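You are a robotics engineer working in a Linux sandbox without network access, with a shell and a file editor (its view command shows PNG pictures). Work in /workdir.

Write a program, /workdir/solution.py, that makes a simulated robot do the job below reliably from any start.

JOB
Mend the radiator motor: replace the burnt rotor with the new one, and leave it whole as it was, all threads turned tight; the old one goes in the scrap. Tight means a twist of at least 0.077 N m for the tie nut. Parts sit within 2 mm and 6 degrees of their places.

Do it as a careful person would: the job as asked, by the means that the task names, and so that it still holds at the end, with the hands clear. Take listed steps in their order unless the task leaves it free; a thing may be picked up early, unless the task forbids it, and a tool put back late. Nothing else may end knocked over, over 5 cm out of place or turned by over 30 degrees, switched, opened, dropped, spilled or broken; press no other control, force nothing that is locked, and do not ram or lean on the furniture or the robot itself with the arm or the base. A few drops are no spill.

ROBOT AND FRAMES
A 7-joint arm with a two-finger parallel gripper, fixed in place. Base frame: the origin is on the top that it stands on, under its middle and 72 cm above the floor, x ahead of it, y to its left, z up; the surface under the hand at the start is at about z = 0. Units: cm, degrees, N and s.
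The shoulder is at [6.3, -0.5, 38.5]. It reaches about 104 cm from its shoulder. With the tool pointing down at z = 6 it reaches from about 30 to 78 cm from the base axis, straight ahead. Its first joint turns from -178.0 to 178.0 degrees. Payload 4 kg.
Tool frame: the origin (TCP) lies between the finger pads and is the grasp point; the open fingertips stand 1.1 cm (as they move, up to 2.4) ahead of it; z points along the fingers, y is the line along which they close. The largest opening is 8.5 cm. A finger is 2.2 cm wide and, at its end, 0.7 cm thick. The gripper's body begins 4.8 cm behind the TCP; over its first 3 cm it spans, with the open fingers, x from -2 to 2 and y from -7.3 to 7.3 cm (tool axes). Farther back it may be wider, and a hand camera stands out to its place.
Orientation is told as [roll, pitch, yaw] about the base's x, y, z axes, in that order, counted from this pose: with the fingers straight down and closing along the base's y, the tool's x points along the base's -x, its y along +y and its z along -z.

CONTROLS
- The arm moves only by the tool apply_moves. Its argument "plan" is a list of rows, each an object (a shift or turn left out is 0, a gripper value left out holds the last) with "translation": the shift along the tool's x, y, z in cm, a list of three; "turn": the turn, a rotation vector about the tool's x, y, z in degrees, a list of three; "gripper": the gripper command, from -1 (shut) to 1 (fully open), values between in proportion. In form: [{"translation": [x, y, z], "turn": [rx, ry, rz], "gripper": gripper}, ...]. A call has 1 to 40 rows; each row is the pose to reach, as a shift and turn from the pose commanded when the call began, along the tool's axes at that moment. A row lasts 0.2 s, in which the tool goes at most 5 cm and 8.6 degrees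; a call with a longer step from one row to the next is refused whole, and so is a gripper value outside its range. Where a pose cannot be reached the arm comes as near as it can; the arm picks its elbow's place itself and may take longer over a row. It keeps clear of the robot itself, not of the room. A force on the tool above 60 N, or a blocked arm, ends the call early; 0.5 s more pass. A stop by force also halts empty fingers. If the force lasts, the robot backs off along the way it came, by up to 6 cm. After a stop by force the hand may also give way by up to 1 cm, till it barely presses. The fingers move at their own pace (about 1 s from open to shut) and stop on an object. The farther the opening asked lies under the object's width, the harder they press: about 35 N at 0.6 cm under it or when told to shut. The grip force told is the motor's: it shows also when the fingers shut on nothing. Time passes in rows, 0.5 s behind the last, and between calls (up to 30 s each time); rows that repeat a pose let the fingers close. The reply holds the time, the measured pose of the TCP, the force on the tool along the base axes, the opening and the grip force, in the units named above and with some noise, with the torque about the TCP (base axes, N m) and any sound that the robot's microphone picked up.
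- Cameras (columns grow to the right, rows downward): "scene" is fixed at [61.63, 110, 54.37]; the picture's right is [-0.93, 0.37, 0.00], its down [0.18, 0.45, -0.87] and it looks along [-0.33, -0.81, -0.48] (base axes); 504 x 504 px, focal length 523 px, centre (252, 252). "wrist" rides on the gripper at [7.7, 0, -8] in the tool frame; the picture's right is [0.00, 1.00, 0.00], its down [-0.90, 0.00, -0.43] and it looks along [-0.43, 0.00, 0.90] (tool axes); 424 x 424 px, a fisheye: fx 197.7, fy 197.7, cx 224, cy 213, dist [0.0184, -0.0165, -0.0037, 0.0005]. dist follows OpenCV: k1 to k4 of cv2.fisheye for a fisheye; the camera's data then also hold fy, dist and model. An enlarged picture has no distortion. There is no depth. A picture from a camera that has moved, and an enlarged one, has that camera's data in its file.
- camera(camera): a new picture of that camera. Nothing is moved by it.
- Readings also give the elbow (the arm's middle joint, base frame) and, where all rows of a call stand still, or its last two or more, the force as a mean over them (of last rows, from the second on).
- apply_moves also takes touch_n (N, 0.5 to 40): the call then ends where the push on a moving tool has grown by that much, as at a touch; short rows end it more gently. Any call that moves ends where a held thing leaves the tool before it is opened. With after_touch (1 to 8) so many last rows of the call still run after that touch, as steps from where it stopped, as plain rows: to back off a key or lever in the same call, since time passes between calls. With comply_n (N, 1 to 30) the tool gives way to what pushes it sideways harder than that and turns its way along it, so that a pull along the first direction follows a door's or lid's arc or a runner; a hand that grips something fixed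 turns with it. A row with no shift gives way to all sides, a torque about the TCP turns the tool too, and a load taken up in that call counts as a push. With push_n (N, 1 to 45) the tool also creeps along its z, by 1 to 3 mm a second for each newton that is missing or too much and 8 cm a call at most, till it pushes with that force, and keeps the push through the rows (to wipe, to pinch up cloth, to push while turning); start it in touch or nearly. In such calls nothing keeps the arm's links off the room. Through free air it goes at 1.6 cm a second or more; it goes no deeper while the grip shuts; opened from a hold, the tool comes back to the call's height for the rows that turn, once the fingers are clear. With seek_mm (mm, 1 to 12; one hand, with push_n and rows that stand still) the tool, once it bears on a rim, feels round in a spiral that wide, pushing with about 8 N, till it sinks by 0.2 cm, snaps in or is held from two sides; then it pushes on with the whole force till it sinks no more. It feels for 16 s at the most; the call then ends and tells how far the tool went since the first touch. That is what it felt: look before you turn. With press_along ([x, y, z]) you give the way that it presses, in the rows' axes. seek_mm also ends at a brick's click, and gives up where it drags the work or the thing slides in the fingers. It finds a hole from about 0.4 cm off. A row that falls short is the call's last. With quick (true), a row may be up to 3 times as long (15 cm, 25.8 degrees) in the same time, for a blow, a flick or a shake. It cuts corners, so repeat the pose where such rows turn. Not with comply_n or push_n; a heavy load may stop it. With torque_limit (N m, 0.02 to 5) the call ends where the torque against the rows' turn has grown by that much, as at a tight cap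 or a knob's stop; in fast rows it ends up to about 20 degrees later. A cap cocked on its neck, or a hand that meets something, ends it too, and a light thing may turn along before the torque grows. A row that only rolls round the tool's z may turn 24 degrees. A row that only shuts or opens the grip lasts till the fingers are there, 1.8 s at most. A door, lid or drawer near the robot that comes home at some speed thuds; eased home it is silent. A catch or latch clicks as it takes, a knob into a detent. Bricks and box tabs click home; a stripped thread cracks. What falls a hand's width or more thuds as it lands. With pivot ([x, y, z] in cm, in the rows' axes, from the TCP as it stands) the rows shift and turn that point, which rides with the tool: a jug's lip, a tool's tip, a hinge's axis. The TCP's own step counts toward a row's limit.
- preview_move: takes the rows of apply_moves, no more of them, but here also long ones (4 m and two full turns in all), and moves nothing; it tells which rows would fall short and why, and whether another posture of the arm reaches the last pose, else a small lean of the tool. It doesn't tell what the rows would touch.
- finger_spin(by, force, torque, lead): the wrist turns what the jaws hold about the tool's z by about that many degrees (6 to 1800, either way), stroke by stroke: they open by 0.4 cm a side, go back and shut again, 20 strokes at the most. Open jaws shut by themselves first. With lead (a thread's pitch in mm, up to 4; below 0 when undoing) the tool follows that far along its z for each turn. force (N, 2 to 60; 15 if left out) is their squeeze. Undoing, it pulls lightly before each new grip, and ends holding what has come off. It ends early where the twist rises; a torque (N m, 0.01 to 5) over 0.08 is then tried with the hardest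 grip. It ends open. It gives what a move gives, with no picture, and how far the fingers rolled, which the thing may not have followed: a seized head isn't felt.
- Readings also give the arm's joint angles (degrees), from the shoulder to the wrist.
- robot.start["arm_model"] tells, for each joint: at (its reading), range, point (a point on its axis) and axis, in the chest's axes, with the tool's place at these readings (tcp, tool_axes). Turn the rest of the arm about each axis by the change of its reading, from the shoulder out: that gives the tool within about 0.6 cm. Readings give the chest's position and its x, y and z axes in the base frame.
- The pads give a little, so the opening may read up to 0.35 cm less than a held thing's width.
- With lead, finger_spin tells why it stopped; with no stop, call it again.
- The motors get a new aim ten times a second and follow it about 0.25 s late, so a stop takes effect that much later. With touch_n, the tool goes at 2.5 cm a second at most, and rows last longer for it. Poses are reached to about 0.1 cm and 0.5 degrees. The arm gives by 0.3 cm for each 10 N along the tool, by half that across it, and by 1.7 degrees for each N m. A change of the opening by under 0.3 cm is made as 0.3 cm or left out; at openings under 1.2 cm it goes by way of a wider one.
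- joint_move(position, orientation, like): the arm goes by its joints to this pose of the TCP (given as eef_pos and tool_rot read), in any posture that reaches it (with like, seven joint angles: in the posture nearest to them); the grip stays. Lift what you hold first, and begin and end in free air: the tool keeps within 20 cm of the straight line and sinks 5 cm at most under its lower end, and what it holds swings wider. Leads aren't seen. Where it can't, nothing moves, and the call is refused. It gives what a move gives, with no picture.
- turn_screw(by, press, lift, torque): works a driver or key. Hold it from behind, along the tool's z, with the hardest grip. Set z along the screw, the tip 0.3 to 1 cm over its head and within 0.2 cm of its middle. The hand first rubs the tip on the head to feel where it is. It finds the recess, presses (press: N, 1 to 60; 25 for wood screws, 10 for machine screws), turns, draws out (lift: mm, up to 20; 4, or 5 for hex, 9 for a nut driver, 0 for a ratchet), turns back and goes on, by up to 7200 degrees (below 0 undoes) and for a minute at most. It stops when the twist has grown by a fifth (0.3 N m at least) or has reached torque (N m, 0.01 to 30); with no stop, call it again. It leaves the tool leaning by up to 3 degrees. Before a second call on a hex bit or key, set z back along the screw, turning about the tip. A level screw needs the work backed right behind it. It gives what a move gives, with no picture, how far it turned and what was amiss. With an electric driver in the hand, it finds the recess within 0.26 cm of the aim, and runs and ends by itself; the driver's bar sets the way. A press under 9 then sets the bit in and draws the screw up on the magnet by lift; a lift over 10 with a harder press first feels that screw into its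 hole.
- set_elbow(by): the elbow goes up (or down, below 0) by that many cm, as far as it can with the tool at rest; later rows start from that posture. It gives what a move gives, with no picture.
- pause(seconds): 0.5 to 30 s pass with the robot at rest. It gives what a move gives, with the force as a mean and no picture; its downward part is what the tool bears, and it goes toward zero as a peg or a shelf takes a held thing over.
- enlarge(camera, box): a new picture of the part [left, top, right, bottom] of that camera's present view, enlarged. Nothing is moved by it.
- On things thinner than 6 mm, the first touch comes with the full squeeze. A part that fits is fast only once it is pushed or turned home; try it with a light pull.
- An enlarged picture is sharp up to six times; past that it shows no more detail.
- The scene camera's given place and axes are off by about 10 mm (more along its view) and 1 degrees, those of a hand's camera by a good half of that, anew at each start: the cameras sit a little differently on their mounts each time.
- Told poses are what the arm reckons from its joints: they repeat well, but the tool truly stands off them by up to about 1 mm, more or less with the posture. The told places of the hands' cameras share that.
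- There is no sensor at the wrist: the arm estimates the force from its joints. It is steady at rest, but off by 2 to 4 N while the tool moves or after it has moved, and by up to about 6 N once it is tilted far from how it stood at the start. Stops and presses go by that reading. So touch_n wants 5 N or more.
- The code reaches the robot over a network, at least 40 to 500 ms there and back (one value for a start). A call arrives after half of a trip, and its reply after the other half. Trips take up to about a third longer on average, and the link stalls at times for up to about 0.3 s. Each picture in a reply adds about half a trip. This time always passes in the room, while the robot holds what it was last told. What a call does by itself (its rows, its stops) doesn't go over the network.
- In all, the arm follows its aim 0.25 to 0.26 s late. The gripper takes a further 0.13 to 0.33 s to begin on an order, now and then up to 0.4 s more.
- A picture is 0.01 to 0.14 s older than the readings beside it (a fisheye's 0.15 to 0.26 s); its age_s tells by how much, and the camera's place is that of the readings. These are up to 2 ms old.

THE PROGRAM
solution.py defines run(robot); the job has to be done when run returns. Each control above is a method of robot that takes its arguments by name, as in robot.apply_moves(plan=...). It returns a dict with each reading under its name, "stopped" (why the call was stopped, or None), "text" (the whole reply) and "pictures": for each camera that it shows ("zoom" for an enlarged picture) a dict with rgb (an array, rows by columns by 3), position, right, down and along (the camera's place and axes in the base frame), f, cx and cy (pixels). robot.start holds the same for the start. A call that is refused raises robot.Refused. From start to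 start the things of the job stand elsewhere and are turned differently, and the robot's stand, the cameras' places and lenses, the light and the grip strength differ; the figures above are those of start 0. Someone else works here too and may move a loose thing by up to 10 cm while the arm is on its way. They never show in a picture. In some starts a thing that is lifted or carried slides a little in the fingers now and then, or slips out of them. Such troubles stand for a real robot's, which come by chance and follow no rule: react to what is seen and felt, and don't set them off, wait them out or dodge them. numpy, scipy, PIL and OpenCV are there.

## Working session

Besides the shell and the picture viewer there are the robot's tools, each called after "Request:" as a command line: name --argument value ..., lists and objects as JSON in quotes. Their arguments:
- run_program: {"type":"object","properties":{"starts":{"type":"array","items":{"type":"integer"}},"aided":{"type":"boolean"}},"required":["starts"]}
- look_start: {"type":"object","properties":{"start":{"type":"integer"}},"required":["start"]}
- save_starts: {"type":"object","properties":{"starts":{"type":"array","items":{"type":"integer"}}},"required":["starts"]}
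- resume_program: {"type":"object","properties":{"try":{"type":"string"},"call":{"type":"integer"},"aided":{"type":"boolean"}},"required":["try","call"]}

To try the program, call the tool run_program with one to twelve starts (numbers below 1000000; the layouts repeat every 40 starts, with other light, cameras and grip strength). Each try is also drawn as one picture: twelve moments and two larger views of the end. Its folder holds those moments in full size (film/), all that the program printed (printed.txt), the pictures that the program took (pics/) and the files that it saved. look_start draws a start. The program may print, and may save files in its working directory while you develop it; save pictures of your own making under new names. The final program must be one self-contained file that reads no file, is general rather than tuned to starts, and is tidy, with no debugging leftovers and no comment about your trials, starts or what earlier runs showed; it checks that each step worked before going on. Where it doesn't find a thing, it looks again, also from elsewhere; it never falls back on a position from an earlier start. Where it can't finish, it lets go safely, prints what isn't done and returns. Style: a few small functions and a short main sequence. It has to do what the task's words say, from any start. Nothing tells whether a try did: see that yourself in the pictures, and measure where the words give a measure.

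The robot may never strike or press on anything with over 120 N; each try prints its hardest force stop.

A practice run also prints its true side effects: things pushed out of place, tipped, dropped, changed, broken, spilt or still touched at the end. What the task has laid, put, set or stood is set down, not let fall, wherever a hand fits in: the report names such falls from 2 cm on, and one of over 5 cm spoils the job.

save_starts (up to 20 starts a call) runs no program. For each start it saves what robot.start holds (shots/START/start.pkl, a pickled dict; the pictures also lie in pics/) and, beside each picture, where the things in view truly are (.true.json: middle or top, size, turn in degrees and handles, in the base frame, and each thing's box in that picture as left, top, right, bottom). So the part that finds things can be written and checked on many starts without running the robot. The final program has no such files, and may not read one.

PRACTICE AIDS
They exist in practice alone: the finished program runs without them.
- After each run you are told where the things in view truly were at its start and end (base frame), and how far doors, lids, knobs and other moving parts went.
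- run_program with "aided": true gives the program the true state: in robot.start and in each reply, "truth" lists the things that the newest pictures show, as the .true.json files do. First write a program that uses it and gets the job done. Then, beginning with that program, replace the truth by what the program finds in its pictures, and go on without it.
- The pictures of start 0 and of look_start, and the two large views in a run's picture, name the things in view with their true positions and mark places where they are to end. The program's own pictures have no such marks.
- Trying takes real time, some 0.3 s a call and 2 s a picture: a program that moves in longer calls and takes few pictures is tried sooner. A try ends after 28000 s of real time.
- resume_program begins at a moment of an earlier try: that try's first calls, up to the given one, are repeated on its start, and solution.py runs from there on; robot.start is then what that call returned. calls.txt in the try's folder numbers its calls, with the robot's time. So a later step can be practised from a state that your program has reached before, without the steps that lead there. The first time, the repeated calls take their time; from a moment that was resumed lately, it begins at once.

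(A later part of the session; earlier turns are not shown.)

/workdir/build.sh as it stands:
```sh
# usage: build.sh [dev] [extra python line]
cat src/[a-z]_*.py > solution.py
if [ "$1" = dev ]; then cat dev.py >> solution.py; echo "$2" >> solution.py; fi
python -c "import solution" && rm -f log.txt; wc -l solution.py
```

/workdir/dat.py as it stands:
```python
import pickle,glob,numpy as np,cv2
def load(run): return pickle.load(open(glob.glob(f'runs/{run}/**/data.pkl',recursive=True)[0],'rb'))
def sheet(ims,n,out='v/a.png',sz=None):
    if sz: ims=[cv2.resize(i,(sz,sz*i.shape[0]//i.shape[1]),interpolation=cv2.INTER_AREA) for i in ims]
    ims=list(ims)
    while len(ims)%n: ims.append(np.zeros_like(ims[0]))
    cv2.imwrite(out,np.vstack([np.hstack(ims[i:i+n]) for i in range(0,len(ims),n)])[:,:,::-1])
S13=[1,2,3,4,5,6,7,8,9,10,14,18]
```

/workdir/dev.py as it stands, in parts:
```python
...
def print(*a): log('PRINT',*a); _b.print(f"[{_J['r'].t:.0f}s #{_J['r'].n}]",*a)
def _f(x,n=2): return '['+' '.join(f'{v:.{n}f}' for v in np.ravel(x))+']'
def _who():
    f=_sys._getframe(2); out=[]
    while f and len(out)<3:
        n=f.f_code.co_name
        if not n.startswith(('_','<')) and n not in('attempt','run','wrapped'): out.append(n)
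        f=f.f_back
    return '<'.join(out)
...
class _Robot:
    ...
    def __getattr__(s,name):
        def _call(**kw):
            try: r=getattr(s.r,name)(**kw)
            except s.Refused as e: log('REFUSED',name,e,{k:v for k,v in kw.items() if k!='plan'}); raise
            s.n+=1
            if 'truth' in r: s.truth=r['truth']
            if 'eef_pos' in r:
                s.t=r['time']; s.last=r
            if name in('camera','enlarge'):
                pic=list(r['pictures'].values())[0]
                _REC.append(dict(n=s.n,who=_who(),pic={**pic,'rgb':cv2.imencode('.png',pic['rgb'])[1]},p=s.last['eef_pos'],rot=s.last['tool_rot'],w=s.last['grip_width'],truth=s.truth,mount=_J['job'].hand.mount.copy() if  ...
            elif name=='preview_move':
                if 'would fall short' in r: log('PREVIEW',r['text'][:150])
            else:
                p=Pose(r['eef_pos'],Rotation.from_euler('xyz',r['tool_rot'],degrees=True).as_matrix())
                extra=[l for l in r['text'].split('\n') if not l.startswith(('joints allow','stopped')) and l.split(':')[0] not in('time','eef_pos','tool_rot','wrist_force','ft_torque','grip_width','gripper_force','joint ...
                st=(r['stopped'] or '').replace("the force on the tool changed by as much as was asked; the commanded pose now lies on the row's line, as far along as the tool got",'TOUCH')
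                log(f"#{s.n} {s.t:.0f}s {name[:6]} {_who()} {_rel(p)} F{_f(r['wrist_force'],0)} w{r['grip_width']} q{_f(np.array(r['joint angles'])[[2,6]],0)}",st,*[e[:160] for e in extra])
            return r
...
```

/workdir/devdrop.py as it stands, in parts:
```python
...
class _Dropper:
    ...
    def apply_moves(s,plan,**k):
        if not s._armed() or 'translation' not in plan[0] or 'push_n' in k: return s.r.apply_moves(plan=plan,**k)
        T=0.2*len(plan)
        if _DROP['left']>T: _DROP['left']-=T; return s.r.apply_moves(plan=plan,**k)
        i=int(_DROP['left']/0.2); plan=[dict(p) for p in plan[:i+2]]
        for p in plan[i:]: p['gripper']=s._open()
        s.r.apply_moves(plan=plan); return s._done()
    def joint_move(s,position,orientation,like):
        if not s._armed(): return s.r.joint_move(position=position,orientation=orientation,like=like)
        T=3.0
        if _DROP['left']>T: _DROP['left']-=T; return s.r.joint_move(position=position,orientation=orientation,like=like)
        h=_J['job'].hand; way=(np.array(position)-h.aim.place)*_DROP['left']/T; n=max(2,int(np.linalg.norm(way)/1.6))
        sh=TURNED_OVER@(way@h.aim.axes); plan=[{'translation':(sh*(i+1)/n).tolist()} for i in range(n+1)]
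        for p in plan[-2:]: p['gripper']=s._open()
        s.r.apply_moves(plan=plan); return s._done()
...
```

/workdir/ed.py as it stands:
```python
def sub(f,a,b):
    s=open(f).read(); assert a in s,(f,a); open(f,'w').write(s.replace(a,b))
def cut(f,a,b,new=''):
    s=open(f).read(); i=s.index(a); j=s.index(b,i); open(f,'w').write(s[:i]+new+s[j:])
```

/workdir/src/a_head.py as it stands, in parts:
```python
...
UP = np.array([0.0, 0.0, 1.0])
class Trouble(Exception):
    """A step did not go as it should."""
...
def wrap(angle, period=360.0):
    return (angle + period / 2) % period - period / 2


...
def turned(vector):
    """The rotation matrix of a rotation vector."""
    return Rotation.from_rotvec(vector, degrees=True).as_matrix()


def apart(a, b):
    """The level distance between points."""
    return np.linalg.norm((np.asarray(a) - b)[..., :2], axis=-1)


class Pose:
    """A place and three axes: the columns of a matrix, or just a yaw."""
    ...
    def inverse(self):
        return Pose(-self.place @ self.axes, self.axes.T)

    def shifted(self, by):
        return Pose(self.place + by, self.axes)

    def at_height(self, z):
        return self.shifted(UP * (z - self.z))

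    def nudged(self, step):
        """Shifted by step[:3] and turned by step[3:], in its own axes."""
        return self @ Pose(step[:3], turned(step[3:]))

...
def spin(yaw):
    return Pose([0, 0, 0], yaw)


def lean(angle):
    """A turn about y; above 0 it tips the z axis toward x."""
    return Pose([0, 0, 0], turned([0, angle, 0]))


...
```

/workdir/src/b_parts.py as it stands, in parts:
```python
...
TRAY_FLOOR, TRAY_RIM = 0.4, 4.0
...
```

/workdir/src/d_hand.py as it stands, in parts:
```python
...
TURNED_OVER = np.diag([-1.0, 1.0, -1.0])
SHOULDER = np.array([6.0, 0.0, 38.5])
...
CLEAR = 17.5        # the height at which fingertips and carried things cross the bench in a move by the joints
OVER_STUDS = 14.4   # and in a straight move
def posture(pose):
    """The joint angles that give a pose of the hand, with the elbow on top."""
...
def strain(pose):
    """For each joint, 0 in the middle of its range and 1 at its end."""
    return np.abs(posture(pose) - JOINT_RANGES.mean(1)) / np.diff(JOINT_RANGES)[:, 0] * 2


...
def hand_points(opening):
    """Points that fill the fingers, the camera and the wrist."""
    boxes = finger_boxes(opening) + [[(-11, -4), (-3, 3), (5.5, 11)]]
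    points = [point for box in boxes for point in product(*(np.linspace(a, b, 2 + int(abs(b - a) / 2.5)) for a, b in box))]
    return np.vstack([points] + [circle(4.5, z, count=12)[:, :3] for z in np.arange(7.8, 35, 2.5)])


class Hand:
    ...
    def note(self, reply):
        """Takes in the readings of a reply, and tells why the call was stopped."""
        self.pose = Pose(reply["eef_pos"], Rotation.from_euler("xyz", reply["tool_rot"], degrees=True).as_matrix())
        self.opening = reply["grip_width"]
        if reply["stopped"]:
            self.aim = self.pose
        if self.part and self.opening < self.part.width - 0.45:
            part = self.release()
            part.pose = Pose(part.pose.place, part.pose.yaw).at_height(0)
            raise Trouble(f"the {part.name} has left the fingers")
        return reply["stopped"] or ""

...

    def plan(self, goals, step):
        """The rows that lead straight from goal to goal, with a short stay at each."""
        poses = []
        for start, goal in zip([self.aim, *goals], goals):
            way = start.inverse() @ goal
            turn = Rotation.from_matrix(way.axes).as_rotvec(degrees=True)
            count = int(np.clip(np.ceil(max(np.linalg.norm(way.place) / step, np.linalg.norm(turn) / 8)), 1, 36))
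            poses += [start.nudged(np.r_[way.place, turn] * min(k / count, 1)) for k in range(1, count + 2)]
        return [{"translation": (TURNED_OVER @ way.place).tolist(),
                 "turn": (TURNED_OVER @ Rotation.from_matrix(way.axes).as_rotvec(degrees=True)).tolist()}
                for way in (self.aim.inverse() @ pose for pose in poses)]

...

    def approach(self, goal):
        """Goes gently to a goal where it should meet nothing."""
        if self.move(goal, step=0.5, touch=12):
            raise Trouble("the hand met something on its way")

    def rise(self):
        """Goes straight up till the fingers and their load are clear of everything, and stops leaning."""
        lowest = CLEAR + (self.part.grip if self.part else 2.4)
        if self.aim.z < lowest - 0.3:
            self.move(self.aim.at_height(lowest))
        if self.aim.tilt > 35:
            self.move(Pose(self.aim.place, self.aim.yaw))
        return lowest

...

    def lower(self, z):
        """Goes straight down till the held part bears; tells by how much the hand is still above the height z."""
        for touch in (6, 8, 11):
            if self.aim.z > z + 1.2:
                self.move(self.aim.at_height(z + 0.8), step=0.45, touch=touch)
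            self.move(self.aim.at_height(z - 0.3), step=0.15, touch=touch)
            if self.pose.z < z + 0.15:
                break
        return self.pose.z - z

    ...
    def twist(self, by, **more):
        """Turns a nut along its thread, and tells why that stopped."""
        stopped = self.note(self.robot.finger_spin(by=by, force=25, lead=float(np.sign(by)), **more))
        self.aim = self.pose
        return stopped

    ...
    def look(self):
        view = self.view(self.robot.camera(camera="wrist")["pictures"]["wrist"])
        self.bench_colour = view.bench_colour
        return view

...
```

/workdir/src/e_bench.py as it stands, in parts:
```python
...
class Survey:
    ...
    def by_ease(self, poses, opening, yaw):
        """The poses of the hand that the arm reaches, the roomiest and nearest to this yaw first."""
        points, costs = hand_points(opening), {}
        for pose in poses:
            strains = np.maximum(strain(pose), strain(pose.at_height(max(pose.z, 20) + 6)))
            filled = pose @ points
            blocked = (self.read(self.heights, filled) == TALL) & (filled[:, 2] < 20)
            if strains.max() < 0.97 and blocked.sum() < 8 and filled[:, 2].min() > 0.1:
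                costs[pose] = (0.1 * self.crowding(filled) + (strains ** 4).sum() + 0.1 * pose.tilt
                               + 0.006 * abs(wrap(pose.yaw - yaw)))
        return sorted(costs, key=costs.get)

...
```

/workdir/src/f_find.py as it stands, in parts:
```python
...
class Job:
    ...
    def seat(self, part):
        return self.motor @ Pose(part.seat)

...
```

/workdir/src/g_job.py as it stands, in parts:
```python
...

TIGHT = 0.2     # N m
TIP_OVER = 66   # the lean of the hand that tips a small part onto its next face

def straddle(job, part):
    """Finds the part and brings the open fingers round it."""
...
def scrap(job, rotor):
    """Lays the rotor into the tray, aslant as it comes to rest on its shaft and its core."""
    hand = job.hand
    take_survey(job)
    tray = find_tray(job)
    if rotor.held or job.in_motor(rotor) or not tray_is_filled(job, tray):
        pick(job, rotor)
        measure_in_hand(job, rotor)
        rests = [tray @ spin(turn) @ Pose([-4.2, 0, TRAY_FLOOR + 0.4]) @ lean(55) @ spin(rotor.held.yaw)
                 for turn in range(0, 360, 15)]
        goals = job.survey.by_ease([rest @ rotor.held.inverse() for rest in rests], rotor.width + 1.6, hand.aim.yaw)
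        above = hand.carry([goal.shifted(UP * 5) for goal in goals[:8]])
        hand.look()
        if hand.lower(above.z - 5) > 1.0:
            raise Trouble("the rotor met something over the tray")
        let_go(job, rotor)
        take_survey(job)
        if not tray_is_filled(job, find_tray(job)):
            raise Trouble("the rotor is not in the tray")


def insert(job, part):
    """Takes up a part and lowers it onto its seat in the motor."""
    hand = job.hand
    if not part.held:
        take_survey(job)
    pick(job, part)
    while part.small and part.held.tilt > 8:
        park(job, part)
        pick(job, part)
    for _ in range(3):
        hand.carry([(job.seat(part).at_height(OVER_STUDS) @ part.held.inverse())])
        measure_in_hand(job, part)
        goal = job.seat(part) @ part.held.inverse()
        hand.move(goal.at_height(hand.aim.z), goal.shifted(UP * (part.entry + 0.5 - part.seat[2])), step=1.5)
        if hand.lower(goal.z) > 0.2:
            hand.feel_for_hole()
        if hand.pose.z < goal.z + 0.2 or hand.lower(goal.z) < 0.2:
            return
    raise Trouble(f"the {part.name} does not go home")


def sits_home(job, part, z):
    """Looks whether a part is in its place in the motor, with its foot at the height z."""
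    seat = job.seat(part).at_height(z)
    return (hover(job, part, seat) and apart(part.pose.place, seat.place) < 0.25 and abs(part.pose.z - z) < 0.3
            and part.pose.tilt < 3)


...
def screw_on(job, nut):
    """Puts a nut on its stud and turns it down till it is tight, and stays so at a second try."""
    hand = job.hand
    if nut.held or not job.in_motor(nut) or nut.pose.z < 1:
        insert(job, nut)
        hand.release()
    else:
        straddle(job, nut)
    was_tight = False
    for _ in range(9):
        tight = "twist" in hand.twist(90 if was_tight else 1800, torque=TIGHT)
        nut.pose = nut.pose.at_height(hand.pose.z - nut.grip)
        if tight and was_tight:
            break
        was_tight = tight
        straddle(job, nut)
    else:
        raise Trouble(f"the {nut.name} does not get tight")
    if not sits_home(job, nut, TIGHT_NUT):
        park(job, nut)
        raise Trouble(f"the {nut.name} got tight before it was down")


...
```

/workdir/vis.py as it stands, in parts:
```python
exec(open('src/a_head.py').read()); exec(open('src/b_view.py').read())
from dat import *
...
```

Request:
run_program --starts '[2]' --aided true

```text
start 2: the program ran to its end; ended at 335 s after 201 calls; force stops 0; side effects: none; picture: runs/021_start2/film.png
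truly, at the start (base frame, cm): new rotor middle [70.9, -34.4, 5.5], turned 138.0 degrees; brush plate middle [52.3, -19.8, 10.1], turned 135.0 degrees; end cover middle [52.3, -19.8, 11.7], turned 135.0 degrees; tie nut middle [56.4, -23.8, 12.8], turned 135.0 degrees; tie nut middle [48.3, -15.8, 12.8], turned 135.0 degrees; scrap top [38.2, 0.0, 0.4], turned 135.0 degrees; leaflet middle [36.6, -49.3, 13.3], turned 123.0 degrees; old pulley middle [70.9, -34.4, 1.7], turned 138.0 degrees; scrap tray middle [38.2, 0.0, 2.0], turned 135.0 degrees; old pulley middle [21.2, -12.7, 1.7], turned 135.0 degrees
truly, at the end (base frame, cm): new rotor middle [70.9, -34.4, 5.5], turned 138.0 degrees; brush plate middle [52.3, -19.8, 10.1], turned 135.0 degrees; end cover middle [52.3, -19.8, 11.7], turned 135.0 degrees; tie nut middle [56.4, -23.8, 12.8], turned 135.0 degrees; tie nut middle [48.3, -15.8, 12.8], turned 122.0 degrees; scrap top [38.2, 0.0, 0.4], turned 135.0 degrees; scrap tray middle [38.2, 0.0, 2.0], turned 135.0 degrees; old pulley middle [21.2, -12.7, 1.7], turned 135.0 degrees; leaflet middle [36.6, -49.3, 13.3], turned 123.0 degrees; old pulley middle [70.9, -34.4, 1.7], turned 138.0 degrees
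}, {'name': 'old pulley', 'centre': [21.2, -12.7, 1.7], 'size': [10.4, 10.4, 3.3], 'yaw': 135.0, 'tilt': 0, 'foot_top_z': [0.0, 3.3]}], 'pictures': {}}
[50s #31] moved [-42.1, 28.0, -13.3, 106.6, -16.9, 45.7, 91.9] [27.16872544 18.16359202 75.71      ]
[51s #32] elbow [-42.1, 28.0, -13.3, 106.5, -17.0, 45.8, 91.9] [27.10517621 18.24144763 75.71      ] m[7.62 -0.03 24.72] y94.3 t18.4  as the arm can: row 1
chest position: [0.0, 0.0, 38.47]
chest axes: [[1.0, 0.0, 0.0], [0.0, 1.0, 0.0], [0.0, 0.0, 1.0]]
[52s #33] moved [-65.3, 31.9, -28.7, 121.6, -35.1, 40.1, 123.5] [26.38688425 26.8760615  74.4       ]
[54s #34] elbow [-58.0, 30.0, -18.5, 121.8, -41.5, 43.6, 130.0] [26.52483981 23.89190864 75.01      ] m[15.20 -0.02 23.31] y98.8 t36.7  as the arm can: row 1
chest position: [0.0, 0.0, 38.47]
chest axes: [[1.0, 0.0, 0.0], [0.0, 1.0, 0.0], [0.0, 0.0, 1.0]]
[55s #35] moved [-74.3, 43.1, -25.1, 132.1, -50.3, 44.7, 159.8] [22.17285913 33.2519922  69.39      ]
[57s #36] elbow [-53.9, 39.5, 2.4, 132.8, -60.3, 59.9, 172.8] [20.39367791 23.42526771 70.91      ] m[22.84 -0.12 21.98] y105.0 t54.9  as the arm can: row 1
chest position: [0.0, 0.0, 38.47]
chest axes: [[1.0, 0.0, 0.0], [0.0, 1.0, 0.0], [0.0, 0.0, 1.0]]
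[57s #36] [-55.59721567  39.63982731   0.         132.66039013 -59.87599067
  58.60920324 171.86697783]
[86s #49]  .0, 0.0], [0.0, 0.0, 1.0]]
fingers rolled: -120.0
strokes: 2
[118s #59] 0.1 the twist at the wrist rose to the torque asked for stopped: the twist at the wrist rose to the torque asked for
[131s #68] yaw m[5.69 -0.02 12.31] y-11.5 t0.0
[143s #69] 0.1 the twist at the wrist rose to the torque asked for stopped: the twist at the wrist rose to the torque asked for
[149s #75] yaw m[5.69 0.01 12.32] y-14.7 t0.0
[192s #113] probe 1 22.3 [-0.02, -0.08, -0.12, 0.01, 0.01, 0.13, 0.09, 0.1, -0.05, -0.05, 0.1, -0.04, 0.1, 0.04]
[199s #120] yaw m[5.67 -0.01 12.32] y-1.8 t0.0
[221s #130]  .0, 0.0], [0.0, 0.0, 1.0]]
fingers rolled: -120.0
strokes: 2
[253s #140] 0.14 the twist at the wrist rose to the torque asked for stopped: the twist at the wrist rose to the torque asked for
[266s #149] yaw m[5.70 -0.03 12.35] y-21.4 t0.0
[278s #150] 0.14 the twist at the wrist rose to the torque asked for stopped: the twist at the wrist rose to the torque asked for
[285s #156] yaw m[5.68 -0.01 12.34] y-25.5 t0.0
[328s #194] probe 1 22.6 [0.01, -0.02, -0.05, 0.06, 0.23, 0.08, 0.01, -0.06, -0.16, -0.18, 0.12, 0.14, 0.17, 0.06]
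[335s #201] yaw m[5.68 -0.00 12.32] y-13.1 t0.0
```

```bash
cd /workdir && head -c 900 runs/021_start2/printed.txt; echo; python - <<'E'
from rec import *
out=[]
for s in range(40):
    f=[x for x in glob.glob(f'shots/{s}/pics/*.true.json')]
    for ff in f:
        T=json.load(open(ff)); T=T if isinstance(T,list) else T.get('things',T)
        c=[t for t in T if t['name']=='end cover']
        if c:
            c=c[0]; motor=Pose([*c['centre'][:2],0],c['yaw']); out.append((s,*(motor.inverse()@[0,0,0])[:2].round().astype(int).tolist())); break
print(out)
E
```

```text
[48s #30] {'stopped': None, 'text': 'every row is in reach', 'every row is in reach': '', 'truth': [{'name': 'new rotor', 'centre': [70.9, -34.4, 5.5], 'size': [7.6, 7.6, 11.0], 'yaw': 138.0, 'tilt': 0, 'foot_top_z': [0.0, 11.0]}, {'name': 'brush plate', 'centre': [52.3, -19.8, 10.1], 'size': [13.3, 9.2, 1.6], 'yaw': 135.0, 'tilt': 0, 'foot_top_z': [9.3, 10.9]}, {'name': 'end cover', 'centre': [52.3, -19.8, 11.7], 'size': [13.3, 9.2, 4.2], 'yaw': 135.0, 'tilt': 0, 'foot_top_z': [9.6, 13.8]}, {'name': 'tie nut', 'centre': [56.4, -23.8, 12.8], 'size': [1.2, 1.4, 1.0], 'yaw': 135.0, 'tilt': 0, 'foot_top_z': [12.3, 13.3]}, {'name': 'tie nut', 'centre': [48.3, -15.8, 12.8], 'size': [1.2, 1.4, 1.0], 'yaw': 135.0, 'tilt': 0, 'foot_top_z': [12.3, 13.3]}, {'name': 'scrap', 'top': [38.2, 0.0, 0.4], 'size': [16.4, 13.4], 'yaw': 135.0}, {'name': 'old pulley', 'centre': [70.9, -34.4, 1.7], 'size': [1
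[(0, -39, 28), (1, -54, 28), (2, 51, 23), (3, 51, 23), (4, -49, -7), (5, -54, 18), (6, -54, 18), (7, -54, 8), (8, -49, 23), (9, -54, 8), (10, -54, 28), (11, 51, 23), (12, 51, 23), (13, 51, 23), (14, -44, 33), (15, -44, 33), (16, 51, 23), (17, -49, 28), (18, -54, 23), (19, -54, 8), (20, -54, 18), (21, -44, 28), (22, 51, 23), (23, 51, 23), (24, -54, 18), (25, 51, 23), (26, -44, 28), (27, -39, 33), (28, -54, 28), (29, -54, 28), (30, -49, 23), (31, -54, 28), (32, 51, 23), (33, -54, 23), (34, 51, 23), (35, -44, 23), (36, -54, 18), (37, -54, 28), (38, 51, 23), (39, -54, -2)]
```

```bash
cd /workdir && python - <<'E'
from ed import *
f='src/a_head.py'
sub(f,'''def apart(a, b):''','''def turn_of(matrix):
    return Rotation.from_matrix(matrix).as_rotvec(degrees=True)


def apart(a, b):''')
f='src/d_hand.py'
sub(f,'''self.opening = reply["grip_width"]''','''self.opening, self.joints = reply["grip_width"], reply["joint angles"]''')
cut(f,"    def plan(self","    def approach(",'''    def rows(self, poses):
        ways = [self.aim.inverse() @ pose for pose in poses]
        return [{"translation": (TURNED_OVER @ way.place).tolist(), "turn": (TURNED_OVER @ turn_of(way.axes)).tolist()}
                for way in ways]

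    def move(self, goal, step=4.0, touch=None):
        """Goes straight to the goal. With `touch`, tells whether it met something on the way."""
        start, way = self.aim, self.aim.inverse() @ goal
        way = np.r_[way.place, turn_of(way.axes)]
        count = int(np.clip(np.ceil(max(np.linalg.norm(way[:3]) / step, np.linalg.norm(way[3:]) / 8)), 1, 39))
        plan = self.rows([start.nudged(way * min(k / count, 1)) for k in range(1, count + 2)])
        stopped = self.note(self.robot.apply_moves(plan=plan, **({"touch_n": touch} if touch else {})))
        if "as was asked" in stopped:
            line = goal.place - start.place
            self.aim = goal.shifted(line * ((self.pose.place - goal.place) @ line) / (line @ line + 1e-9))
            return True
        if stopped or np.linalg.norm(self.pose.place - goal.place) > 1.0:
            self.aim = self.pose
            raise Trouble(f"the arm did not reach its goal ({stopped or 'it fell short'})")
        self.aim = goal
        return False

''')
cut(f,"    def rise(self","    def lower(",'''    def route(self, goal, height):
        """The legs of a way up to a height, across and down to the goal; it turns the way that the wrist allows."""
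        start, end = (pose.at_height(max(height, pose.z)) for pose in (self.aim, goal))
        roll = posture(end)[6] - self.joints[6]
        turn = roll + wrap(end.yaw - start.yaw - roll)
        shift, tip = end.place - start.place, turn_of(start.axes.T @ turned(-UP * turn) @ end.axes)
        count = int(np.ceil(max(abs(turn) / 50, np.linalg.norm(tip) / 20, np.linalg.norm(shift) / 20)))
        legs = [Pose(start.place + shift * t, turned(UP * turn * t) @ start.axes @ turned(tip * t))
                for t in np.linspace(0, 1, count + 1)]
        return legs[int(start.z == self.aim.z):] + [goal] * (goal.z < end.z)

    def follow(self, legs):
        """Goes leg by leg. The elbow swings out as the hand turns, so it is put back on top."""
        for leg in legs:
            self.move(leg)
            if abs(self.joints[2]) > 15 and abs(self.joints[6]) < 150:
                self.note(self.robot.set_elbow(by=30))

    def carry(self, goals):
        """Takes the held part just over the studs to the first of the goals that the arm reaches, and tells which."""
        for goal in goals:
            legs = self.route(goal, OVER_STUDS + self.part.grip)
            if not legs or "would fall short" not in self.robot.preview_move(plan=self.rows(legs)):
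                self.follow(legs)
                return goal
        raise Trouble(f"the arm finds no way with the {self.part.name}")

    def rise(self):
        """Goes straight up till the fingers and their load are clear of everything, and stops leaning."""
        lowest = CLEAR + (self.part.grip if self.part else 2.4)
        if self.aim.z < lowest - 0.3:
            self.move(self.aim.at_height(lowest))
        if self.aim.tilt > 35:
            self.follow(self.route(Pose(self.aim.place, self.aim.yaw), 0))
        return lowest

    def fly(self, goal):
        """Goes up, across by the joints, and down to the goal."""
        above = goal.at_height(max(goal.z, self.rise()))
        if strain(above).max() > 1:
            raise Trouble("a place is out of the arm's reach")
        if self.note(self.robot.joint_move(
                position=above.place.tolist(), like=posture(above).tolist(),
                orientation=Rotation.from_matrix(above.axes).as_euler("xyz", degrees=True).tolist())):
            raise Trouble("the arm was stopped on its way")
        self.aim = above
        if goal.z < above.z:
            self.approach(goal)
        else:
            self.move(goal)

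''')
f='src/g_job.py'
sub(f,"TIGHT = 0.2     # N m","TIGHT = 0.14    # N m")
sub(f,'''        hand.move(goal.at_height(hand.aim.z), goal.shifted(UP * (part.entry + 0.5 - part.seat[2])), step=1.5)
''','''        hand.move(goal.at_height(hand.aim.z), step=1.5)
        hand.move(goal.shifted(UP * (part.entry + 0.5 - part.seat[2])), step=1.5)
''')
cut(f,"    was_tight = False","    if not sits_home(job, nut",'''    stops = 0
    for _ in range(9):
        stops += "twist" in hand.twist(180 if stops else 1800, torque=TIGHT)
        nut.pose = nut.pose.at_height(hand.pose.z - nut.grip)
        if stops == 2:
            break
        straddle(job, nut)
    else:
        raise Trouble(f"the {nut.name} does not get tight")
''')
sub(f,"        hand.look()\n        if hand.lower(above.z - 5)","        if hand.lower(above.z - 5)")
f='src/e_bench.py'
sub(f,"if strains.max() < 0.97 and","if strains.max() < 0.97 and strains[6] < 0.9 and")
f='dev.py'
sub(f,'''q{_f(np.array(r['joint angles'])[[2,6]],0)}",st,*[e[:160] for e in extra])''','''q{_f(np.array(r['joint angles'])[[2,6]],0)}{el}",st,*[e[:160] for e in extra if not e.startswith(('hardest','stops so far'))])
                if 'leant' in r['text']: print('LEANT',_who(),[l for l in extra if 'leant' in l])''')
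sub(f,"                st=(r['stopped']","""                m=_J['job'].motor if 'job' in _J else None; ey=abs((m.inverse()@r['elbow'])[1]) if m else 0; el=f' ELBOW{ey:.0f}' if ey>33 else ''
                st=(r['stopped']""")
E
cat > t21.py <<'E'
from rec import *
# scrap options per layout, from the truth, with an empty bench
for s in range(40):
    TT=[t for ff in glob.glob(f'shots/{s}/pics/*.true.json') for t in (lambda T:T if isinstance(T,list) else T.get('things',T))(json.load(open(ff)))]
    c=[t for t in TT if t['name']=='end cover'][0]; motor=Pose([*c['centre'][:2],0],c['yaw'])
    tray=motor@Pose([24,-4,0])
    held=Pose([0,0,-10.3],-90)
    out=[]
    for turn in range(0,360,15):
        g=tray@spin(turn)@Pose([-4.2,0,0.8])@lean(55)@spin(held.yaw)@held.inverse()
        st=np.maximum(strain(g),strain(g.at_height(26)))
        if st.max()<0.97 and st[6]<0.9: out.append((round(float((st**4).sum()),2),turn))
    print(s,(motor.inverse()@[0,0,0])[:2].round(),round(float(apart(tray.place,SHOULDER))),sorted(out)[:7],len(out))
E
python t21.py | awk '!seen[$2$3$4$5]++'
```

```text
0 [-39.  28.] 68 [(0.23, 180), (0.28, 135), (0.32, 165), (0.33, 150), (0.6, 195), (0.66, 120), (0.76, 210)] 12
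1 [-54.  28.] 82 [(0.15, 165), (0.19, 150), (0.21, 180), (0.39, 195), (0.46, 135), (0.6, 210), (0.62, 120)] 8
2 [51. 23.] 32 [] 0
3 [51. 23.] 34 [] 0
4 [-49.  -7.] 69 [(0.21, 210), (0.23, 165), (0.26, 150), (0.27, 195), (0.28, 180), (0.55, 225), (0.72, 240)] 11
5 [-54.  18.] 76 [(0.14, 165), (0.14, 180), (0.15, 150), (0.2, 195), (0.49, 135), (0.64, 120), (0.66, 225)] 9
6 [-54.  18.] 75 [(0.14, 150), (0.15, 165), (0.15, 180), (0.2, 135), (0.23, 195), (0.65, 105), (0.65, 210)] 9
7 [-54.   8.] 74 [(0.16, 165), (0.16, 180), (0.16, 195), (0.18, 150), (0.47, 135), (0.48, 210), (0.64, 225)] 10
8 [-49.  23.] 72 [(0.17, 180), (0.18, 150), (0.19, 135), (0.19, 165), (0.22, 195), (0.49, 120), (0.66, 105)] 10
10 [-54.  28.] 79 [(0.12, 165), (0.13, 150), (0.17, 180), (0.2, 135), (0.41, 195), (0.44, 120), (0.59, 210)] 8
14 [-44.  33.] 75 [(0.16, 165), (0.18, 150), (0.18, 180), (0.2, 135), (0.46, 195), (0.53, 120), (0.63, 210)] 10
17 [-49.  28.] 77 [(0.15, 165), (0.17, 150), (0.17, 180), (0.25, 135), (0.44, 195), (0.52, 120), (0.6, 210)] 9
18 [-54.  23.] 81 [(0.16, 165), (0.17, 180), (0.21, 150), (0.42, 195), (0.48, 135), (0.57, 210), (0.65, 120)] 9
21 [-44.  28.] 73 [(0.18, 180), (0.2, 165), (0.21, 150), (0.23, 135), (0.51, 195), (0.55, 120), (0.67, 210)] 10
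27 [-39.  33.] 70 [(0.2, 180), (0.23, 165), (0.24, 135), (0.27, 120), (0.27, 150), (0.51, 195), (0.69, 210)] 11
30 [-49.  23.] 76 [(0.16, 180), (0.17, 165), (0.19, 150), (0.24, 195), (0.28, 135), (0.65, 210), (0.73, 225)] 9
35 [-44.  23.] 71 [(0.2, 180), (0.22, 195), (0.25, 150), (0.25, 165), (0.27, 135), (0.59, 120), (0.7, 225)] 11
39 [-54.  -2.] 74 [(0.16, 195), (0.17, 165), (0.17, 180), (0.19, 210), (0.23, 150), (0.48, 225), (0.65, 240)] 10
```

```bash
cd /workdir && cat > t21.py <<'E'
from rec import *
for s in (2,3,11,12,13,16,22,23,25,32,34,38,0,1):
    TT=[t for ff in glob.glob(f'shots/{s}/pics/*.true.json') for t in (lambda T:T if isinstance(T,list) else T.get('things',T))(json.load(open(ff)))]
    c=[t for t in TT if t['name']=='end cover'][0]; motor=Pose([*c['centre'][:2],0],c['yaw'])
    tray=motor@Pose([24,-4,0])
    held=Pose([0,0,-10.3],-90)
    print(s,round(c['yaw']),round(float(apart(tray.place,SHOULDER))))
    if s not in (2,3,11,12,0): continue
    for a in (55,42,-42,-35):
      out=[]
      for turn in range(0,360,15):
        g=tray@spin(turn)@Pose([-4.2*np.sign(a),0,0.8])@lean(a)@spin(held.yaw)@held.inverse()
        st=np.maximum(strain(g),strain(g.at_height(25)))
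        if st.max()<0.97 and st[6]<0.9: out.append((round(float((st**4).sum()),2),turn))
      print('   ',a,sorted(out)[:9],len(out), round((g@hand_points(4.3))[:,2].min(),1))
E
python t21.py
```

```text
2 135 32
    55 [] 0 4.5
    42 [] 0 6.0
    -42 [(0.28, 120), (0.28, 330), (0.3, 135), (0.3, 315), (0.33, 105), (0.33, 345), (0.4, 0), (0.4, 90), (0.46, 150)] 17 5.2
    -35 [(0.26, 105), (0.26, 120), (0.26, 330), (0.26, 345), (0.29, 0), (0.29, 90), (0.33, 15), (0.33, 75), (0.33, 135)] 15 6.8
3 180 34
    55 [] 0 4.5
    42 [(1.57, 105), (1.69, 0)] 2 6.0
    -42 [(0.26, 330), (0.31, 315), (0.31, 345), (0.32, 135), (0.35, 120), (0.38, 150), (0.4, 0), (0.42, 105), (0.5, 15)] 16 5.2
    -35 [(0.24, 345), (0.25, 330), (0.28, 0), (0.28, 120), (0.29, 135), (0.31, 105), (0.34, 15), (0.34, 315), (0.36, 90)] 16 6.8
11 135 32
    55 [] 0 4.5
    42 [] 0 6.0
    -42 [(0.28, 120), (0.28, 330), (0.3, 135), (0.3, 315), (0.33, 105), (0.33, 345), (0.4, 0), (0.4, 90), (0.46, 150)] 17 5.2
    -35 [(0.26, 105), (0.26, 120), (0.26, 330), (0.26, 345), (0.29, 0), (0.29, 90), (0.33, 15), (0.33, 75), (0.33, 135)] 15 6.8
12 180 34
    55 [] 0 4.5
    42 [(1.57, 105), (1.69, 0)] 2 6.0
    -42 [(0.26, 330), (0.31, 315), (0.31, 345), (0.32, 135), (0.35, 120), (0.38, 150), (0.4, 0), (0.42, 105), (0.5, 15)] 16 5.2
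    -35 [(0.24, 345), (0.25, 330), (0.28, 0), (0.28, 120), (0.29, 135), (0.31, 105), (0.34, 15), (0.34, 315), (0.36, 90)] 16 6.8
13 180 34
16 180 34
22 -180 34
23 135 32
25 135 32
32 -180 34
34 135 32
38 180 34
0 90 68
    55 [(0.23, 180), (0.24, 195), (0.28, 135), (0.31, 120), (0.32, 165), (0.34, 150), (0.75, 225), (0.76, 210), (0.84, 90)] 12 4.5
    42 [(0.17, 165), (0.18, 150), (0.26, 180), (0.29, 135), (0.45, 210), (0.5, 105), (0.52, 225), (0.56, 195), (0.59, 90)] 12 6.0
    -42 [(0.2, 30), (0.21, 15), (0.26, 285), (0.26, 300), (0.31, 45), (0.37, 270), (0.73, 60), (0.78, 0), (0.8, 255)] 10 5.2
    -35 [(0.21, 30), (0.22, 15), (0.25, 300), (0.26, 285), (0.3, 45), (0.35, 270), (0.38, 0), (0.41, 315), (0.63, 60)] 12 6.8
1 90 82
```

```bash
cd /workdir && python - <<'E'
from ed import *
f='src/g_job.py'
cut(f,"        rests = [tray @","        if hand.lower(above.z - 5)",'''        goals = []
        for angle in SCRAP_LEANS:
            rest = Pose([-4.2 * np.sign(angle), 0, TRAY_FLOOR + 0.4]) @ lean(angle) @ spin(rotor.held.yaw)
            poses = [tray @ spin(turn) @ rest @ rotor.held.inverse() for turn in range(0, 360, 15)]
            goals += job.survey.by_ease(poses, rotor.width + 1.6, hand.aim.yaw)[:4]
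        above = hand.carry([goal.shifted(UP * 5) for goal in goals])
''')
sub(f,"TIP_OVER = 66 ","SCRAP_LEANS = (55, -42)     # with the camera up, and with it down\nTIP_OVER = 66 ")
E
sh build.sh dev
```

```text
1195 solution.py
```

Request:
run_program --starts '[2,3,4,14,27,39,1,5,7,8,9,10]' --aided true

```text
start 2: the program ran to its end; ended at 876 s after 315 calls; force stops 0; side effects: none; picture: runs/022_start2/film.png
truly, at the start (base frame, cm): new rotor middle [70.9, -34.4, 5.5], turned 138.0 degrees; brush plate middle [52.3, -19.8, 10.1], turned 135.0 degrees; end cover middle [52.3, -19.8, 11.7], turned 135.0 degrees; tie nut middle [56.4, -23.8, 12.8], turned 135.0 degrees; tie nut middle [48.3, -15.8, 12.8], turned 135.0 degrees; scrap top [38.2, 0.0, 0.4], turned 135.0 degrees; leaflet middle [36.6, -49.3, 13.3], turned 123.0 degrees; old pulley middle [70.9, -34.4, 1.7], turned 138.0 degrees; scrap tray middle [38.2, 0.0, 2.0], turned 135.0 degrees; old pulley middle [21.2, -12.7, 1.7], turned 135.0 degrees
truly, at the end (base frame, cm): new rotor middle [70.9, -34.4, 5.5], turned 138.0 degrees; brush plate middle [34.3, -18.2, 0.8], turned 105.0 degrees; white spacer middle [63.0, -14.7, 0.5], turned 135.0 degrees; end cover middle [48.7, -36.0, 2.1], turned 135.0 degrees; tie nut middle [64.9, -14.8, 0.5], turned -76.0 degrees; tie nut middle [59.6, -9.7, 0.5], turned 104.0 degrees; burnt rotor middle [38.4, 0.3, 4.0], turned 160.0 degrees; scrap top [38.2, 0.0, 0.4], turned 135.0 degrees; scrap tray middle [38.2, 0.0, 2.0], turned 135.0 degrees; old pulley middle [21.2, -12.7, 1.7], turned 135.0 degrees
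[761s #227] scrap: the rotor met something over the tray
[787s #247] scrap: the rotor met something over the tray
[813s #267] scrap: the rotor met something over the tray
[839s #287] scrap: the rotor met something over the tray
[866s #307] scrap: the rotor met something over the tray
[876s #315] Not done: scrap burnt rotor, fit new rotor, fit brush plate, fit spacer, fit end cover, screw_on first tie nut, screw_on second tie nut

start 3: the program ran to its end; ended at 1495 s after 556 calls; force stops 0; side effects: none; picture: runs/022_start3/film.png
truly, at the start (base frame, cm): new rotor middle [72.7, 22.2, 5.5], turned -173.0 degrees; brush plate middle [51.0, 23.0, 10.1], turned 180.0 degrees; end cover middle [51.0, 23.0, 11.7], turned 180.0 degrees; tie nut middle [56.7, 23.0, 12.8], turned 180.0 degrees; tie nut middle [45.3, 23.0, 12.8], turned 180.0 degrees; scrap top [27.0, 27.0, 0.4], turned 180.0 degrees; scrap tray middle [27.0, 27.0, 2.0], turned 180.0 degrees; old pulley middle [24.0, 6.0, 1.7], turned 180.0 degrees; leaflet middle [56.4, -4.3, 13.3], turned 171.0 degrees; old pulley middle [72.7, 22.2, 1.7], turned -173.0 degrees
truly, at the end (base frame, cm): brush plate middle [51.0, 23.0, 10.1], turned 180.0 degrees; end cover middle [51.0, 23.0, 11.6], turned -180.0 degrees; tie nut middle [56.7, 23.0, 12.8], turned 151.0 degrees; tie nut middle [45.3, 23.0, 12.8], turned 148.0 degrees; burnt rotor middle [27.7, 27.0, 4.0], turned -164.0 degrees; scrap top [27.0, 27.0, 0.4], turned 180.0 degrees; old pulley middle [72.7, 22.2, 1.7], turned -173.0 degrees; leaflet middle [56.4, -4.3, 13.3], turned 171.0 degrees; scrap tray middle [27.0, 27.0, 2.0], turned 180.0 degrees; old pulley middle [24.0, 6.0, 1.7], turned 180.0 degrees
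[722s #221] scrap: the rotor met something over the tray
[828s #312] fit: the fingers did not close on the brush plate
[1495s #556] The motor is mended.

start 4: the program ran to its end; ended at 1456 s after 503 calls; force stops 0; side effects: none; picture: runs/022_start4/film.png
truly, at the start (base frame, cm): new rotor middle [38.0, 32.5, 5.5], turned -54.0 degrees; brush plate middle [29.7, 39.6, 10.1], turned 45.0 degrees; end cover middle [29.7, 39.6, 11.7], turned 45.0 degrees; tie nut middle [25.7, 35.6, 12.8], turned 45.0 degrees; tie nut middle [33.7, 43.6, 12.8], turned 45.0 degrees; scrap top [49.5, 53.7, 0.4], turned 45.0 degrees; leaflet middle [5.6, 52.6, 13.3], turned 42.0 degrees; old pulley middle [15.6, 24.0, 1.7], turned 45.0 degrees
truly, at the end (base frame, cm): brush plate middle [29.7, 39.6, 10.1], turned 45.0 degrees; end cover middle [29.7, 39.7, 11.6], turned 45.0 degrees; tie nut middle [25.7, 35.6, 12.8], turned 74.0 degrees; tie nut middle [33.7, 43.6, 12.8], turned -102.0 degrees; burnt rotor middle [48.9, 53.4, 4.0], turned 2.0 degrees; scrap top [49.5, 53.7, 0.4], turned 45.0 degrees; scrap tray middle [49.5, 53.7, 2.0], turned 45.0 degrees; old pulley middle [15.6, 24.0, 1.7], turned 45.0 degrees; leaflet middle [5.6, 52.6, 13.3], turned 42.0 degrees; old pulley middle [36.8, 70.7, 1.7], turned 45.0 degrees
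[1456s #503] The motor is mended.

start 14: the program ran to its end; ended at 1422 s after 484 calls; force stops 0; side effects: none; picture: runs/022_start14/film.png
truly, at the start (base frame, cm): new rotor middle [34.7, 23.3, 5.5], turned 65.0 degrees; brush plate middle [33.0, 44.0, 10.1], turned 90.0 degrees; end cover middle [33.0, 44.0, 11.7], turned 90.0 degrees; tie nut middle [33.0, 38.3, 12.8], turned 90.0 degrees; tie nut middle [33.0, 49.7, 12.8], turned 90.0 degrees; scrap top [37.0, 68.0, 0.4], turned 90.0 degrees; old pulley middle [34.7, 23.3, 1.7], turned 65.0 degrees
truly, at the end (base frame, cm): brush plate middle [33.1, 43.9, 10.1], turned 90.0 degrees; end cover middle [33.0, 44.0, 11.6], turned 90.0 degrees; tie nut middle [33.0, 38.3, 12.8], turned 6.0 degrees; tie nut middle [33.0, 49.7, 12.8], turned -5.0 degrees; burnt rotor middle [36.7, 67.8, 4.0], turned 135.0 degrees; scrap top [37.0, 68.0, 0.4], turned 90.0 degrees; old pulley middle [34.7, 23.3, 1.7], turned 65.0 degrees; scrap tray middle [37.0, 68.0, 2.0], turned 90.0 degrees; leaflet middle [-5.0, 44.8, 13.3], turned 87.0 degrees; old pulley middle [16.0, 71.0, 1.7], turned 90.0 degrees
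[1422s #484] The motor is mended.

start 27: the program ran to its end; ended at 1462 s after 496 calls; force stops 1, the hardest at 60 N; side effects: none; picture: runs/022_start27/film.png
truly, at the start (base frame, cm): new rotor middle [35.4, 19.4, 5.5], turned 108.0 degrees; brush plate middle [33.0, 39.0, 10.1], turned 90.0 degrees; end cover middle [33.0, 39.0, 11.7], turned 90.0 degrees; tie nut middle [33.0, 33.3, 12.8], turned 90.0 degrees; tie nut middle [33.0, 44.7, 12.8], turned 90.0 degrees; scrap top [37.0, 63.0, 0.4], turned 90.0 degrees; leaflet middle [8.9, 36.3, 13.3], turned 92.0 degrees; old pulley middle [16.0, 66.0, 1.7], turned 90.0 degrees
truly, at the end (base frame, cm): brush plate middle [33.0, 39.0, 10.1], turned 90.0 degrees; end cover middle [33.1, 39.1, 11.6], turned 90.0 degrees; tie nut middle [33.0, 33.3, 12.8], turned -177.0 degrees; tie nut middle [33.0, 44.7, 12.8], turned -67.0 degrees; burnt rotor middle [36.6, 62.8, 4.0], turned 165.0 degrees; scrap top [37.0, 63.0, 0.4], turned 90.0 degrees; old pulley middle [35.4, 19.4, 1.7], turned 108.0 degrees; leaflet middle [8.9, 36.3, 13.3], turned 92.0 degrees; scrap tray middle [37.0, 63.0, 2.0], turned 90.0 degrees; old pulley middle [16.0, 66.0, 1.7], turned 90.0 degrees
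[726s #234] scrap: the arm did not reach its goal (it fell short)
[728s #236] scrap: the arm did not reach its goal (stopped in row 2: the force on the tool passed its limit at 60 N (the readings are from after the stop); the commanded pose is now the measured one)
[1462s #496] The motor is mended.

start 39: the program ran to its end; ended at 1477 s after 487 calls; force stops 0; side effects: none; picture: runs/022_start39/film.png
truly, at the start (base frame, cm): new rotor middle [16.8, 30.3, 5.5], turned 25.0 degrees; brush plate middle [36.8, 39.6, 10.1], turned 45.0 degrees; end cover middle [36.8, 39.6, 11.7], turned 45.0 degrees; tie nut middle [32.7, 35.6, 12.8], turned 45.0 degrees; tie nut middle [40.8, 43.6, 12.8], turned 45.0 degrees; scrap top [56.6, 53.7, 0.4], turned 45.0 degrees
truly, at the end (base frame, cm): brush plate middle [36.8, 39.6, 10.1], turned 45.0 degrees; end cover middle [36.8, 39.6, 11.6], turned 44.0 degrees; tie nut middle [32.7, 35.6, 12.8], turned 73.0 degrees; tie nut middle [40.8, 43.6, 12.8], turned -102.0 degrees; burnt rotor middle [55.8, 53.6, 4.0], turned -14.0 degrees; scrap top [56.6, 53.7, 0.4], turned 45.0 degrees; scrap tray middle [56.6, 53.7, 2.0], turned 45.0 degrees; old pulley middle [16.8, 30.3, 1.7], turned 25.0 degrees; old pulley middle [43.8, 70.7, 1.7], turned 45.0 degrees; leaflet middle [5.1, 53.0, 13.3], turned 31.0 degrees
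[1476s #487] The motor is mended.

start 1: the program ran to its end; ended at 1633 s after 486 calls; force stops 0; side effects: none; picture: runs/022_start1/film.png
truly, at the start (base frame, cm): new rotor middle [28.0, 29.0, 5.5], turned 125.0 degrees; brush plate middle [28.0, 54.0, 10.1], turned 90.0 degrees; end cover middle [28.0, 54.0, 11.7], turned 90.0 degrees; tie nut middle [28.0, 48.3, 12.8], turned 90.0 degrees; tie nut middle [28.0, 59.7, 12.8], turned 90.0 degrees; scrap top [32.0, 78.0, 0.4], turned 90.0 degrees; old pulley middle [28.0, 29.0, 1.7], turned 125.0 degrees; leaflet middle [-8.7, 44.2, 13.3], turned 92.0 degrees
truly, at the end (base frame, cm): brush plate middle [28.1, 54.0, 10.1], turned 90.0 degrees; end cover middle [28.1, 54.0, 11.6], turned 90.0 degrees; tie nut middle [28.0, 48.3, 12.8], turned 6.0 degrees; tie nut middle [28.0, 59.7, 12.8], turned -62.0 degrees; burnt rotor middle [31.7, 77.4, 4.0], turned 131.0 degrees; scrap top [32.0, 78.0, 0.4], turned 90.0 degrees; old pulley middle [28.0, 29.0, 1.7], turned 125.0 degrees; leaflet middle [-8.7, 44.2, 13.3], turned 92.0 degrees; scrap tray middle [32.0, 78.0, 2.0], turned 90.0 degrees; old pulley middle [11.0, 81.0, 1.7], turned 90.0 degrees
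[1633s #486] The motor is mended.

start 5: the program ran to its end; ended at 1595 s after 483 calls; force stops 0; side effects: none; picture: runs/022_start5/film.png
truly, at the start (base frame, cm): new rotor middle [36.4, 13.8, 5.5], turned 79.0 degrees; brush plate middle [50.9, 25.5, 10.1], turned 45.0 degrees; end cover middle [50.9, 25.5, 11.7], turned 45.0 degrees; tie nut middle [46.9, 21.4, 12.8], turned 45.0 degrees; tie nut middle [54.9, 29.5, 12.8], turned 45.0 degrees; scrap top [70.7, 39.6, 0.4], turned 45.0 degrees; leaflet middle [20.6, 43.9, 13.3], turned 41.0 degrees; old pulley middle [36.4, 13.8, 1.7], turned 79.0 degrees; old pulley middle [58.0, 56.6, 1.7], turned 45.0 degrees; scrap tray middle [70.7, 39.6, 2.0], turned 45.0 degrees
truly, at the end (base frame, cm): brush plate middle [50.9, 25.5, 10.1], turned 45.0 degrees; end cover middle [51.0, 25.5, 11.6], turned 45.0 degrees; tie nut middle [46.9, 21.4, 12.8], turned 76.0 degrees; tie nut middle [54.9, 29.5, 12.8], turned -47.0 degrees; burnt rotor middle [70.4, 40.0, 4.0], turned 92.0 degrees; scrap top [70.7, 39.6, 0.4], turned 45.0 degrees; old pulley middle [36.4, 13.8, 1.7], turned 79.0 degrees; leaflet middle [20.6, 43.9, 13.3], turned 41.0 degrees; scrap tray middle [70.7, 39.6, 2.0], turned 45.0 degrees; old pulley middle [58.0, 56.6, 1.7], turned 45.0 degrees
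[1595s #483] The motor is mended.

start 7: the program ran to its end; ended at 1471 s after 497 calls; force stops 0; side effects: none; picture: runs/022_start7/film.png
truly, at the start (base frame, cm): new rotor middle [31.5, 19.0, 5.5], turned 50.0 degrees; brush plate middle [43.8, 32.5, 10.1], turned 45.0 degrees; end cover middle [43.8, 32.5, 11.7], turned 45.0 degrees; tie nut middle [39.8, 28.5, 12.8], turned 45.0 degrees; tie nut middle [47.9, 36.6, 12.8], turned 45.0 degrees; scrap top [63.6, 46.7, 0.4], turned 45.0 degrees
truly, at the end (base frame, cm): brush plate middle [43.8, 32.6, 10.1], turned 45.0 degrees; end cover middle [43.8, 32.6, 11.6], turned 45.0 degrees; tie nut middle [39.8, 28.5, 12.8], turned 18.0 degrees; tie nut middle [47.9, 36.6, 12.8], turned 71.0 degrees; burnt rotor middle [63.7, 46.3, 4.0], turned 134.0 degrees; scrap top [63.6, 46.7, 0.4], turned 45.0 degrees; old pulley middle [31.5, 19.0, 1.7], turned 50.0 degrees; leaflet middle [20.0, 48.2, 13.3], turned 34.0 degrees; scrap tray middle [63.6, 46.7, 2.0], turned 45.0 degrees; old pulley middle [50.9, 63.6, 1.7], turned 45.0 degrees
[1471s #497] The motor is mended.

start 8: the program ran to its end; ended at 1480 s after 513 calls; force stops 0; side effects: none; picture: runs/022_start8/film.png
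truly, at the start (base frame, cm): new rotor middle [41.8, -3.9, 5.5], turned 81.0 degrees; brush plate middle [50.9, 18.4, 10.1], turned 45.0 degrees; end cover middle [50.9, 18.4, 11.7], turned 45.0 degrees; tie nut middle [46.9, 14.4, 12.8], turned 45.0 degrees; tie nut middle [54.9, 22.4, 12.8], turned 45.0 degrees; scrap top [70.7, 32.5, 0.4], turned 45.0 degrees; leaflet middle [29.3, 31.3, 13.3], turned 60.0 degrees; old pulley middle [58.0, 49.5, 1.7], turned 45.0 degrees; scrap tray middle [70.7, 32.5, 2.0], turned 45.0 degrees
truly, at the end (base frame, cm): brush plate middle [50.9, 18.3, 10.1], turned 45.0 degrees; end cover middle [50.9, 18.4, 11.6], turned 45.0 degrees; tie nut middle [46.9, 14.4, 12.8], turned 79.0 degrees; tie nut middle [54.9, 22.4, 12.8], turned -50.0 degrees; burnt rotor middle [71.1, 32.3, 4.0], turned 179.0 degrees; scrap top [70.7, 32.5, 0.4], turned 45.0 degrees; leaflet middle [29.3, 31.3, 13.3], turned 60.0 degrees; old pulley middle [41.8, -3.9, 1.7], turned 81.0 degrees; scrap tray middle [70.7, 32.5, 2.0], turned 45.0 degrees; old pulley middle [58.0, 49.5, 1.7], turned 45.0 degrees
[905s #366] fit: the end cover has left the fingers
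[1480s #513] The motor is mended.

start 9: the program ran to its end; ended at 1121 s after 479 calls; force stops 0; side effects: none; picture: runs/022_start9/film.png
truly, at the start (base frame, cm): new rotor middle [32.1, 19.2, 5.5], turned 64.0 degrees; brush plate middle [43.8, 32.5, 10.1], turned 45.0 degrees; end cover middle [43.8, 32.5, 11.7], turned 45.0 degrees; tie nut middle [39.8, 28.5, 12.8], turned 45.0 degrees; tie nut middle [47.9, 36.6, 12.8], turned 45.0 degrees; scrap top [63.6, 46.7, 0.4], turned 45.0 degrees; leaflet middle [18.6, 42.9, 13.3], turned 30.0 degrees; old pulley middle [32.1, 19.2, 1.7], turned 64.0 degrees
truly, at the end (base frame, cm): brush plate middle [43.8, 32.6, 10.1], turned 45.0 degrees; end cover middle [43.9, 32.6, 11.7], turned 45.0 degrees; tie nut middle [48.2, 49.9, 0.5], turned 104.0 degrees; tie nut middle [50.2, 41.6, 0.5], turned 107.0 degrees; burnt rotor middle [63.1, 46.8, 4.0], turned 137.0 degrees; scrap top [63.6, 46.7, 0.4], turned 45.0 degrees; scrap tray middle [63.6, 46.7, 2.0], turned 45.0 degrees; old pulley middle [50.9, 63.6, 1.7], turned 45.0 degrees; leaflet middle [18.6, 42.9, 13.3], turned 30.0 degrees; old pulley middle [32.1, 19.2, 1.7], turned 64.0 degrees
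[996s #429] screw_on: the hand met something on its way
[1026s #441] screw_on: the hand met something on its way
[1057s #453] screw_on: the hand met something on its way
[1087s #465] screw_on: the hand met something on its way
[1117s #477] screw_on: the hand met something on its way
[1121s #479] Not done: screw_on first tie nut, screw_on second tie nut

start 10: the program ran to its end; ended at 1623 s after 485 calls; force stops 0; side effects: none; picture: runs/022_start10/film.png
truly, at the start (base frame, cm): new rotor middle [34.0, 9.6, 5.5], turned 54.0 degrees; brush plate middle [58.0, 18.4, 10.1], turned 45.0 degrees; end cover middle [58.0, 18.4, 11.7], turned 45.0 degrees; tie nut middle [54.0, 14.4, 12.8], turned 45.0 degrees; tie nut middle [62.0, 22.4, 12.8], turned 45.0 degrees; scrap top [77.8, 32.5, 0.4], turned 45.0 degrees; leaflet middle [38.6, 49.6, 13.3], turned 43.0 degrees; old pulley middle [34.0, 9.6, 1.7], turned 54.0 degrees
truly, at the end (base frame, cm): brush plate middle [58.0, 18.5, 10.1], turned 45.0 degrees; end cover middle [58.0, 18.4, 11.6], turned 45.0 degrees; tie nut middle [54.0, 14.4, 12.8], turned -41.0 degrees; tie nut middle [62.0, 22.4, 12.8], turned -108.0 degrees; burnt rotor middle [77.3, 31.8, 4.0], turned 88.0 degrees; scrap top [77.8, 32.5, 0.4], turned 45.0 degrees; old pulley middle [34.0, 9.6, 1.7], turned 54.0 degrees; scrap tray middle [77.8, 32.5, 2.0], turned 45.0 degrees; leaflet middle [38.6, 49.6, 13.3], turned 43.0 degrees; old pulley middle [65.1, 49.5, 1.7], turned 45.0 degrees
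[1623s #485] The motor is mended.
```

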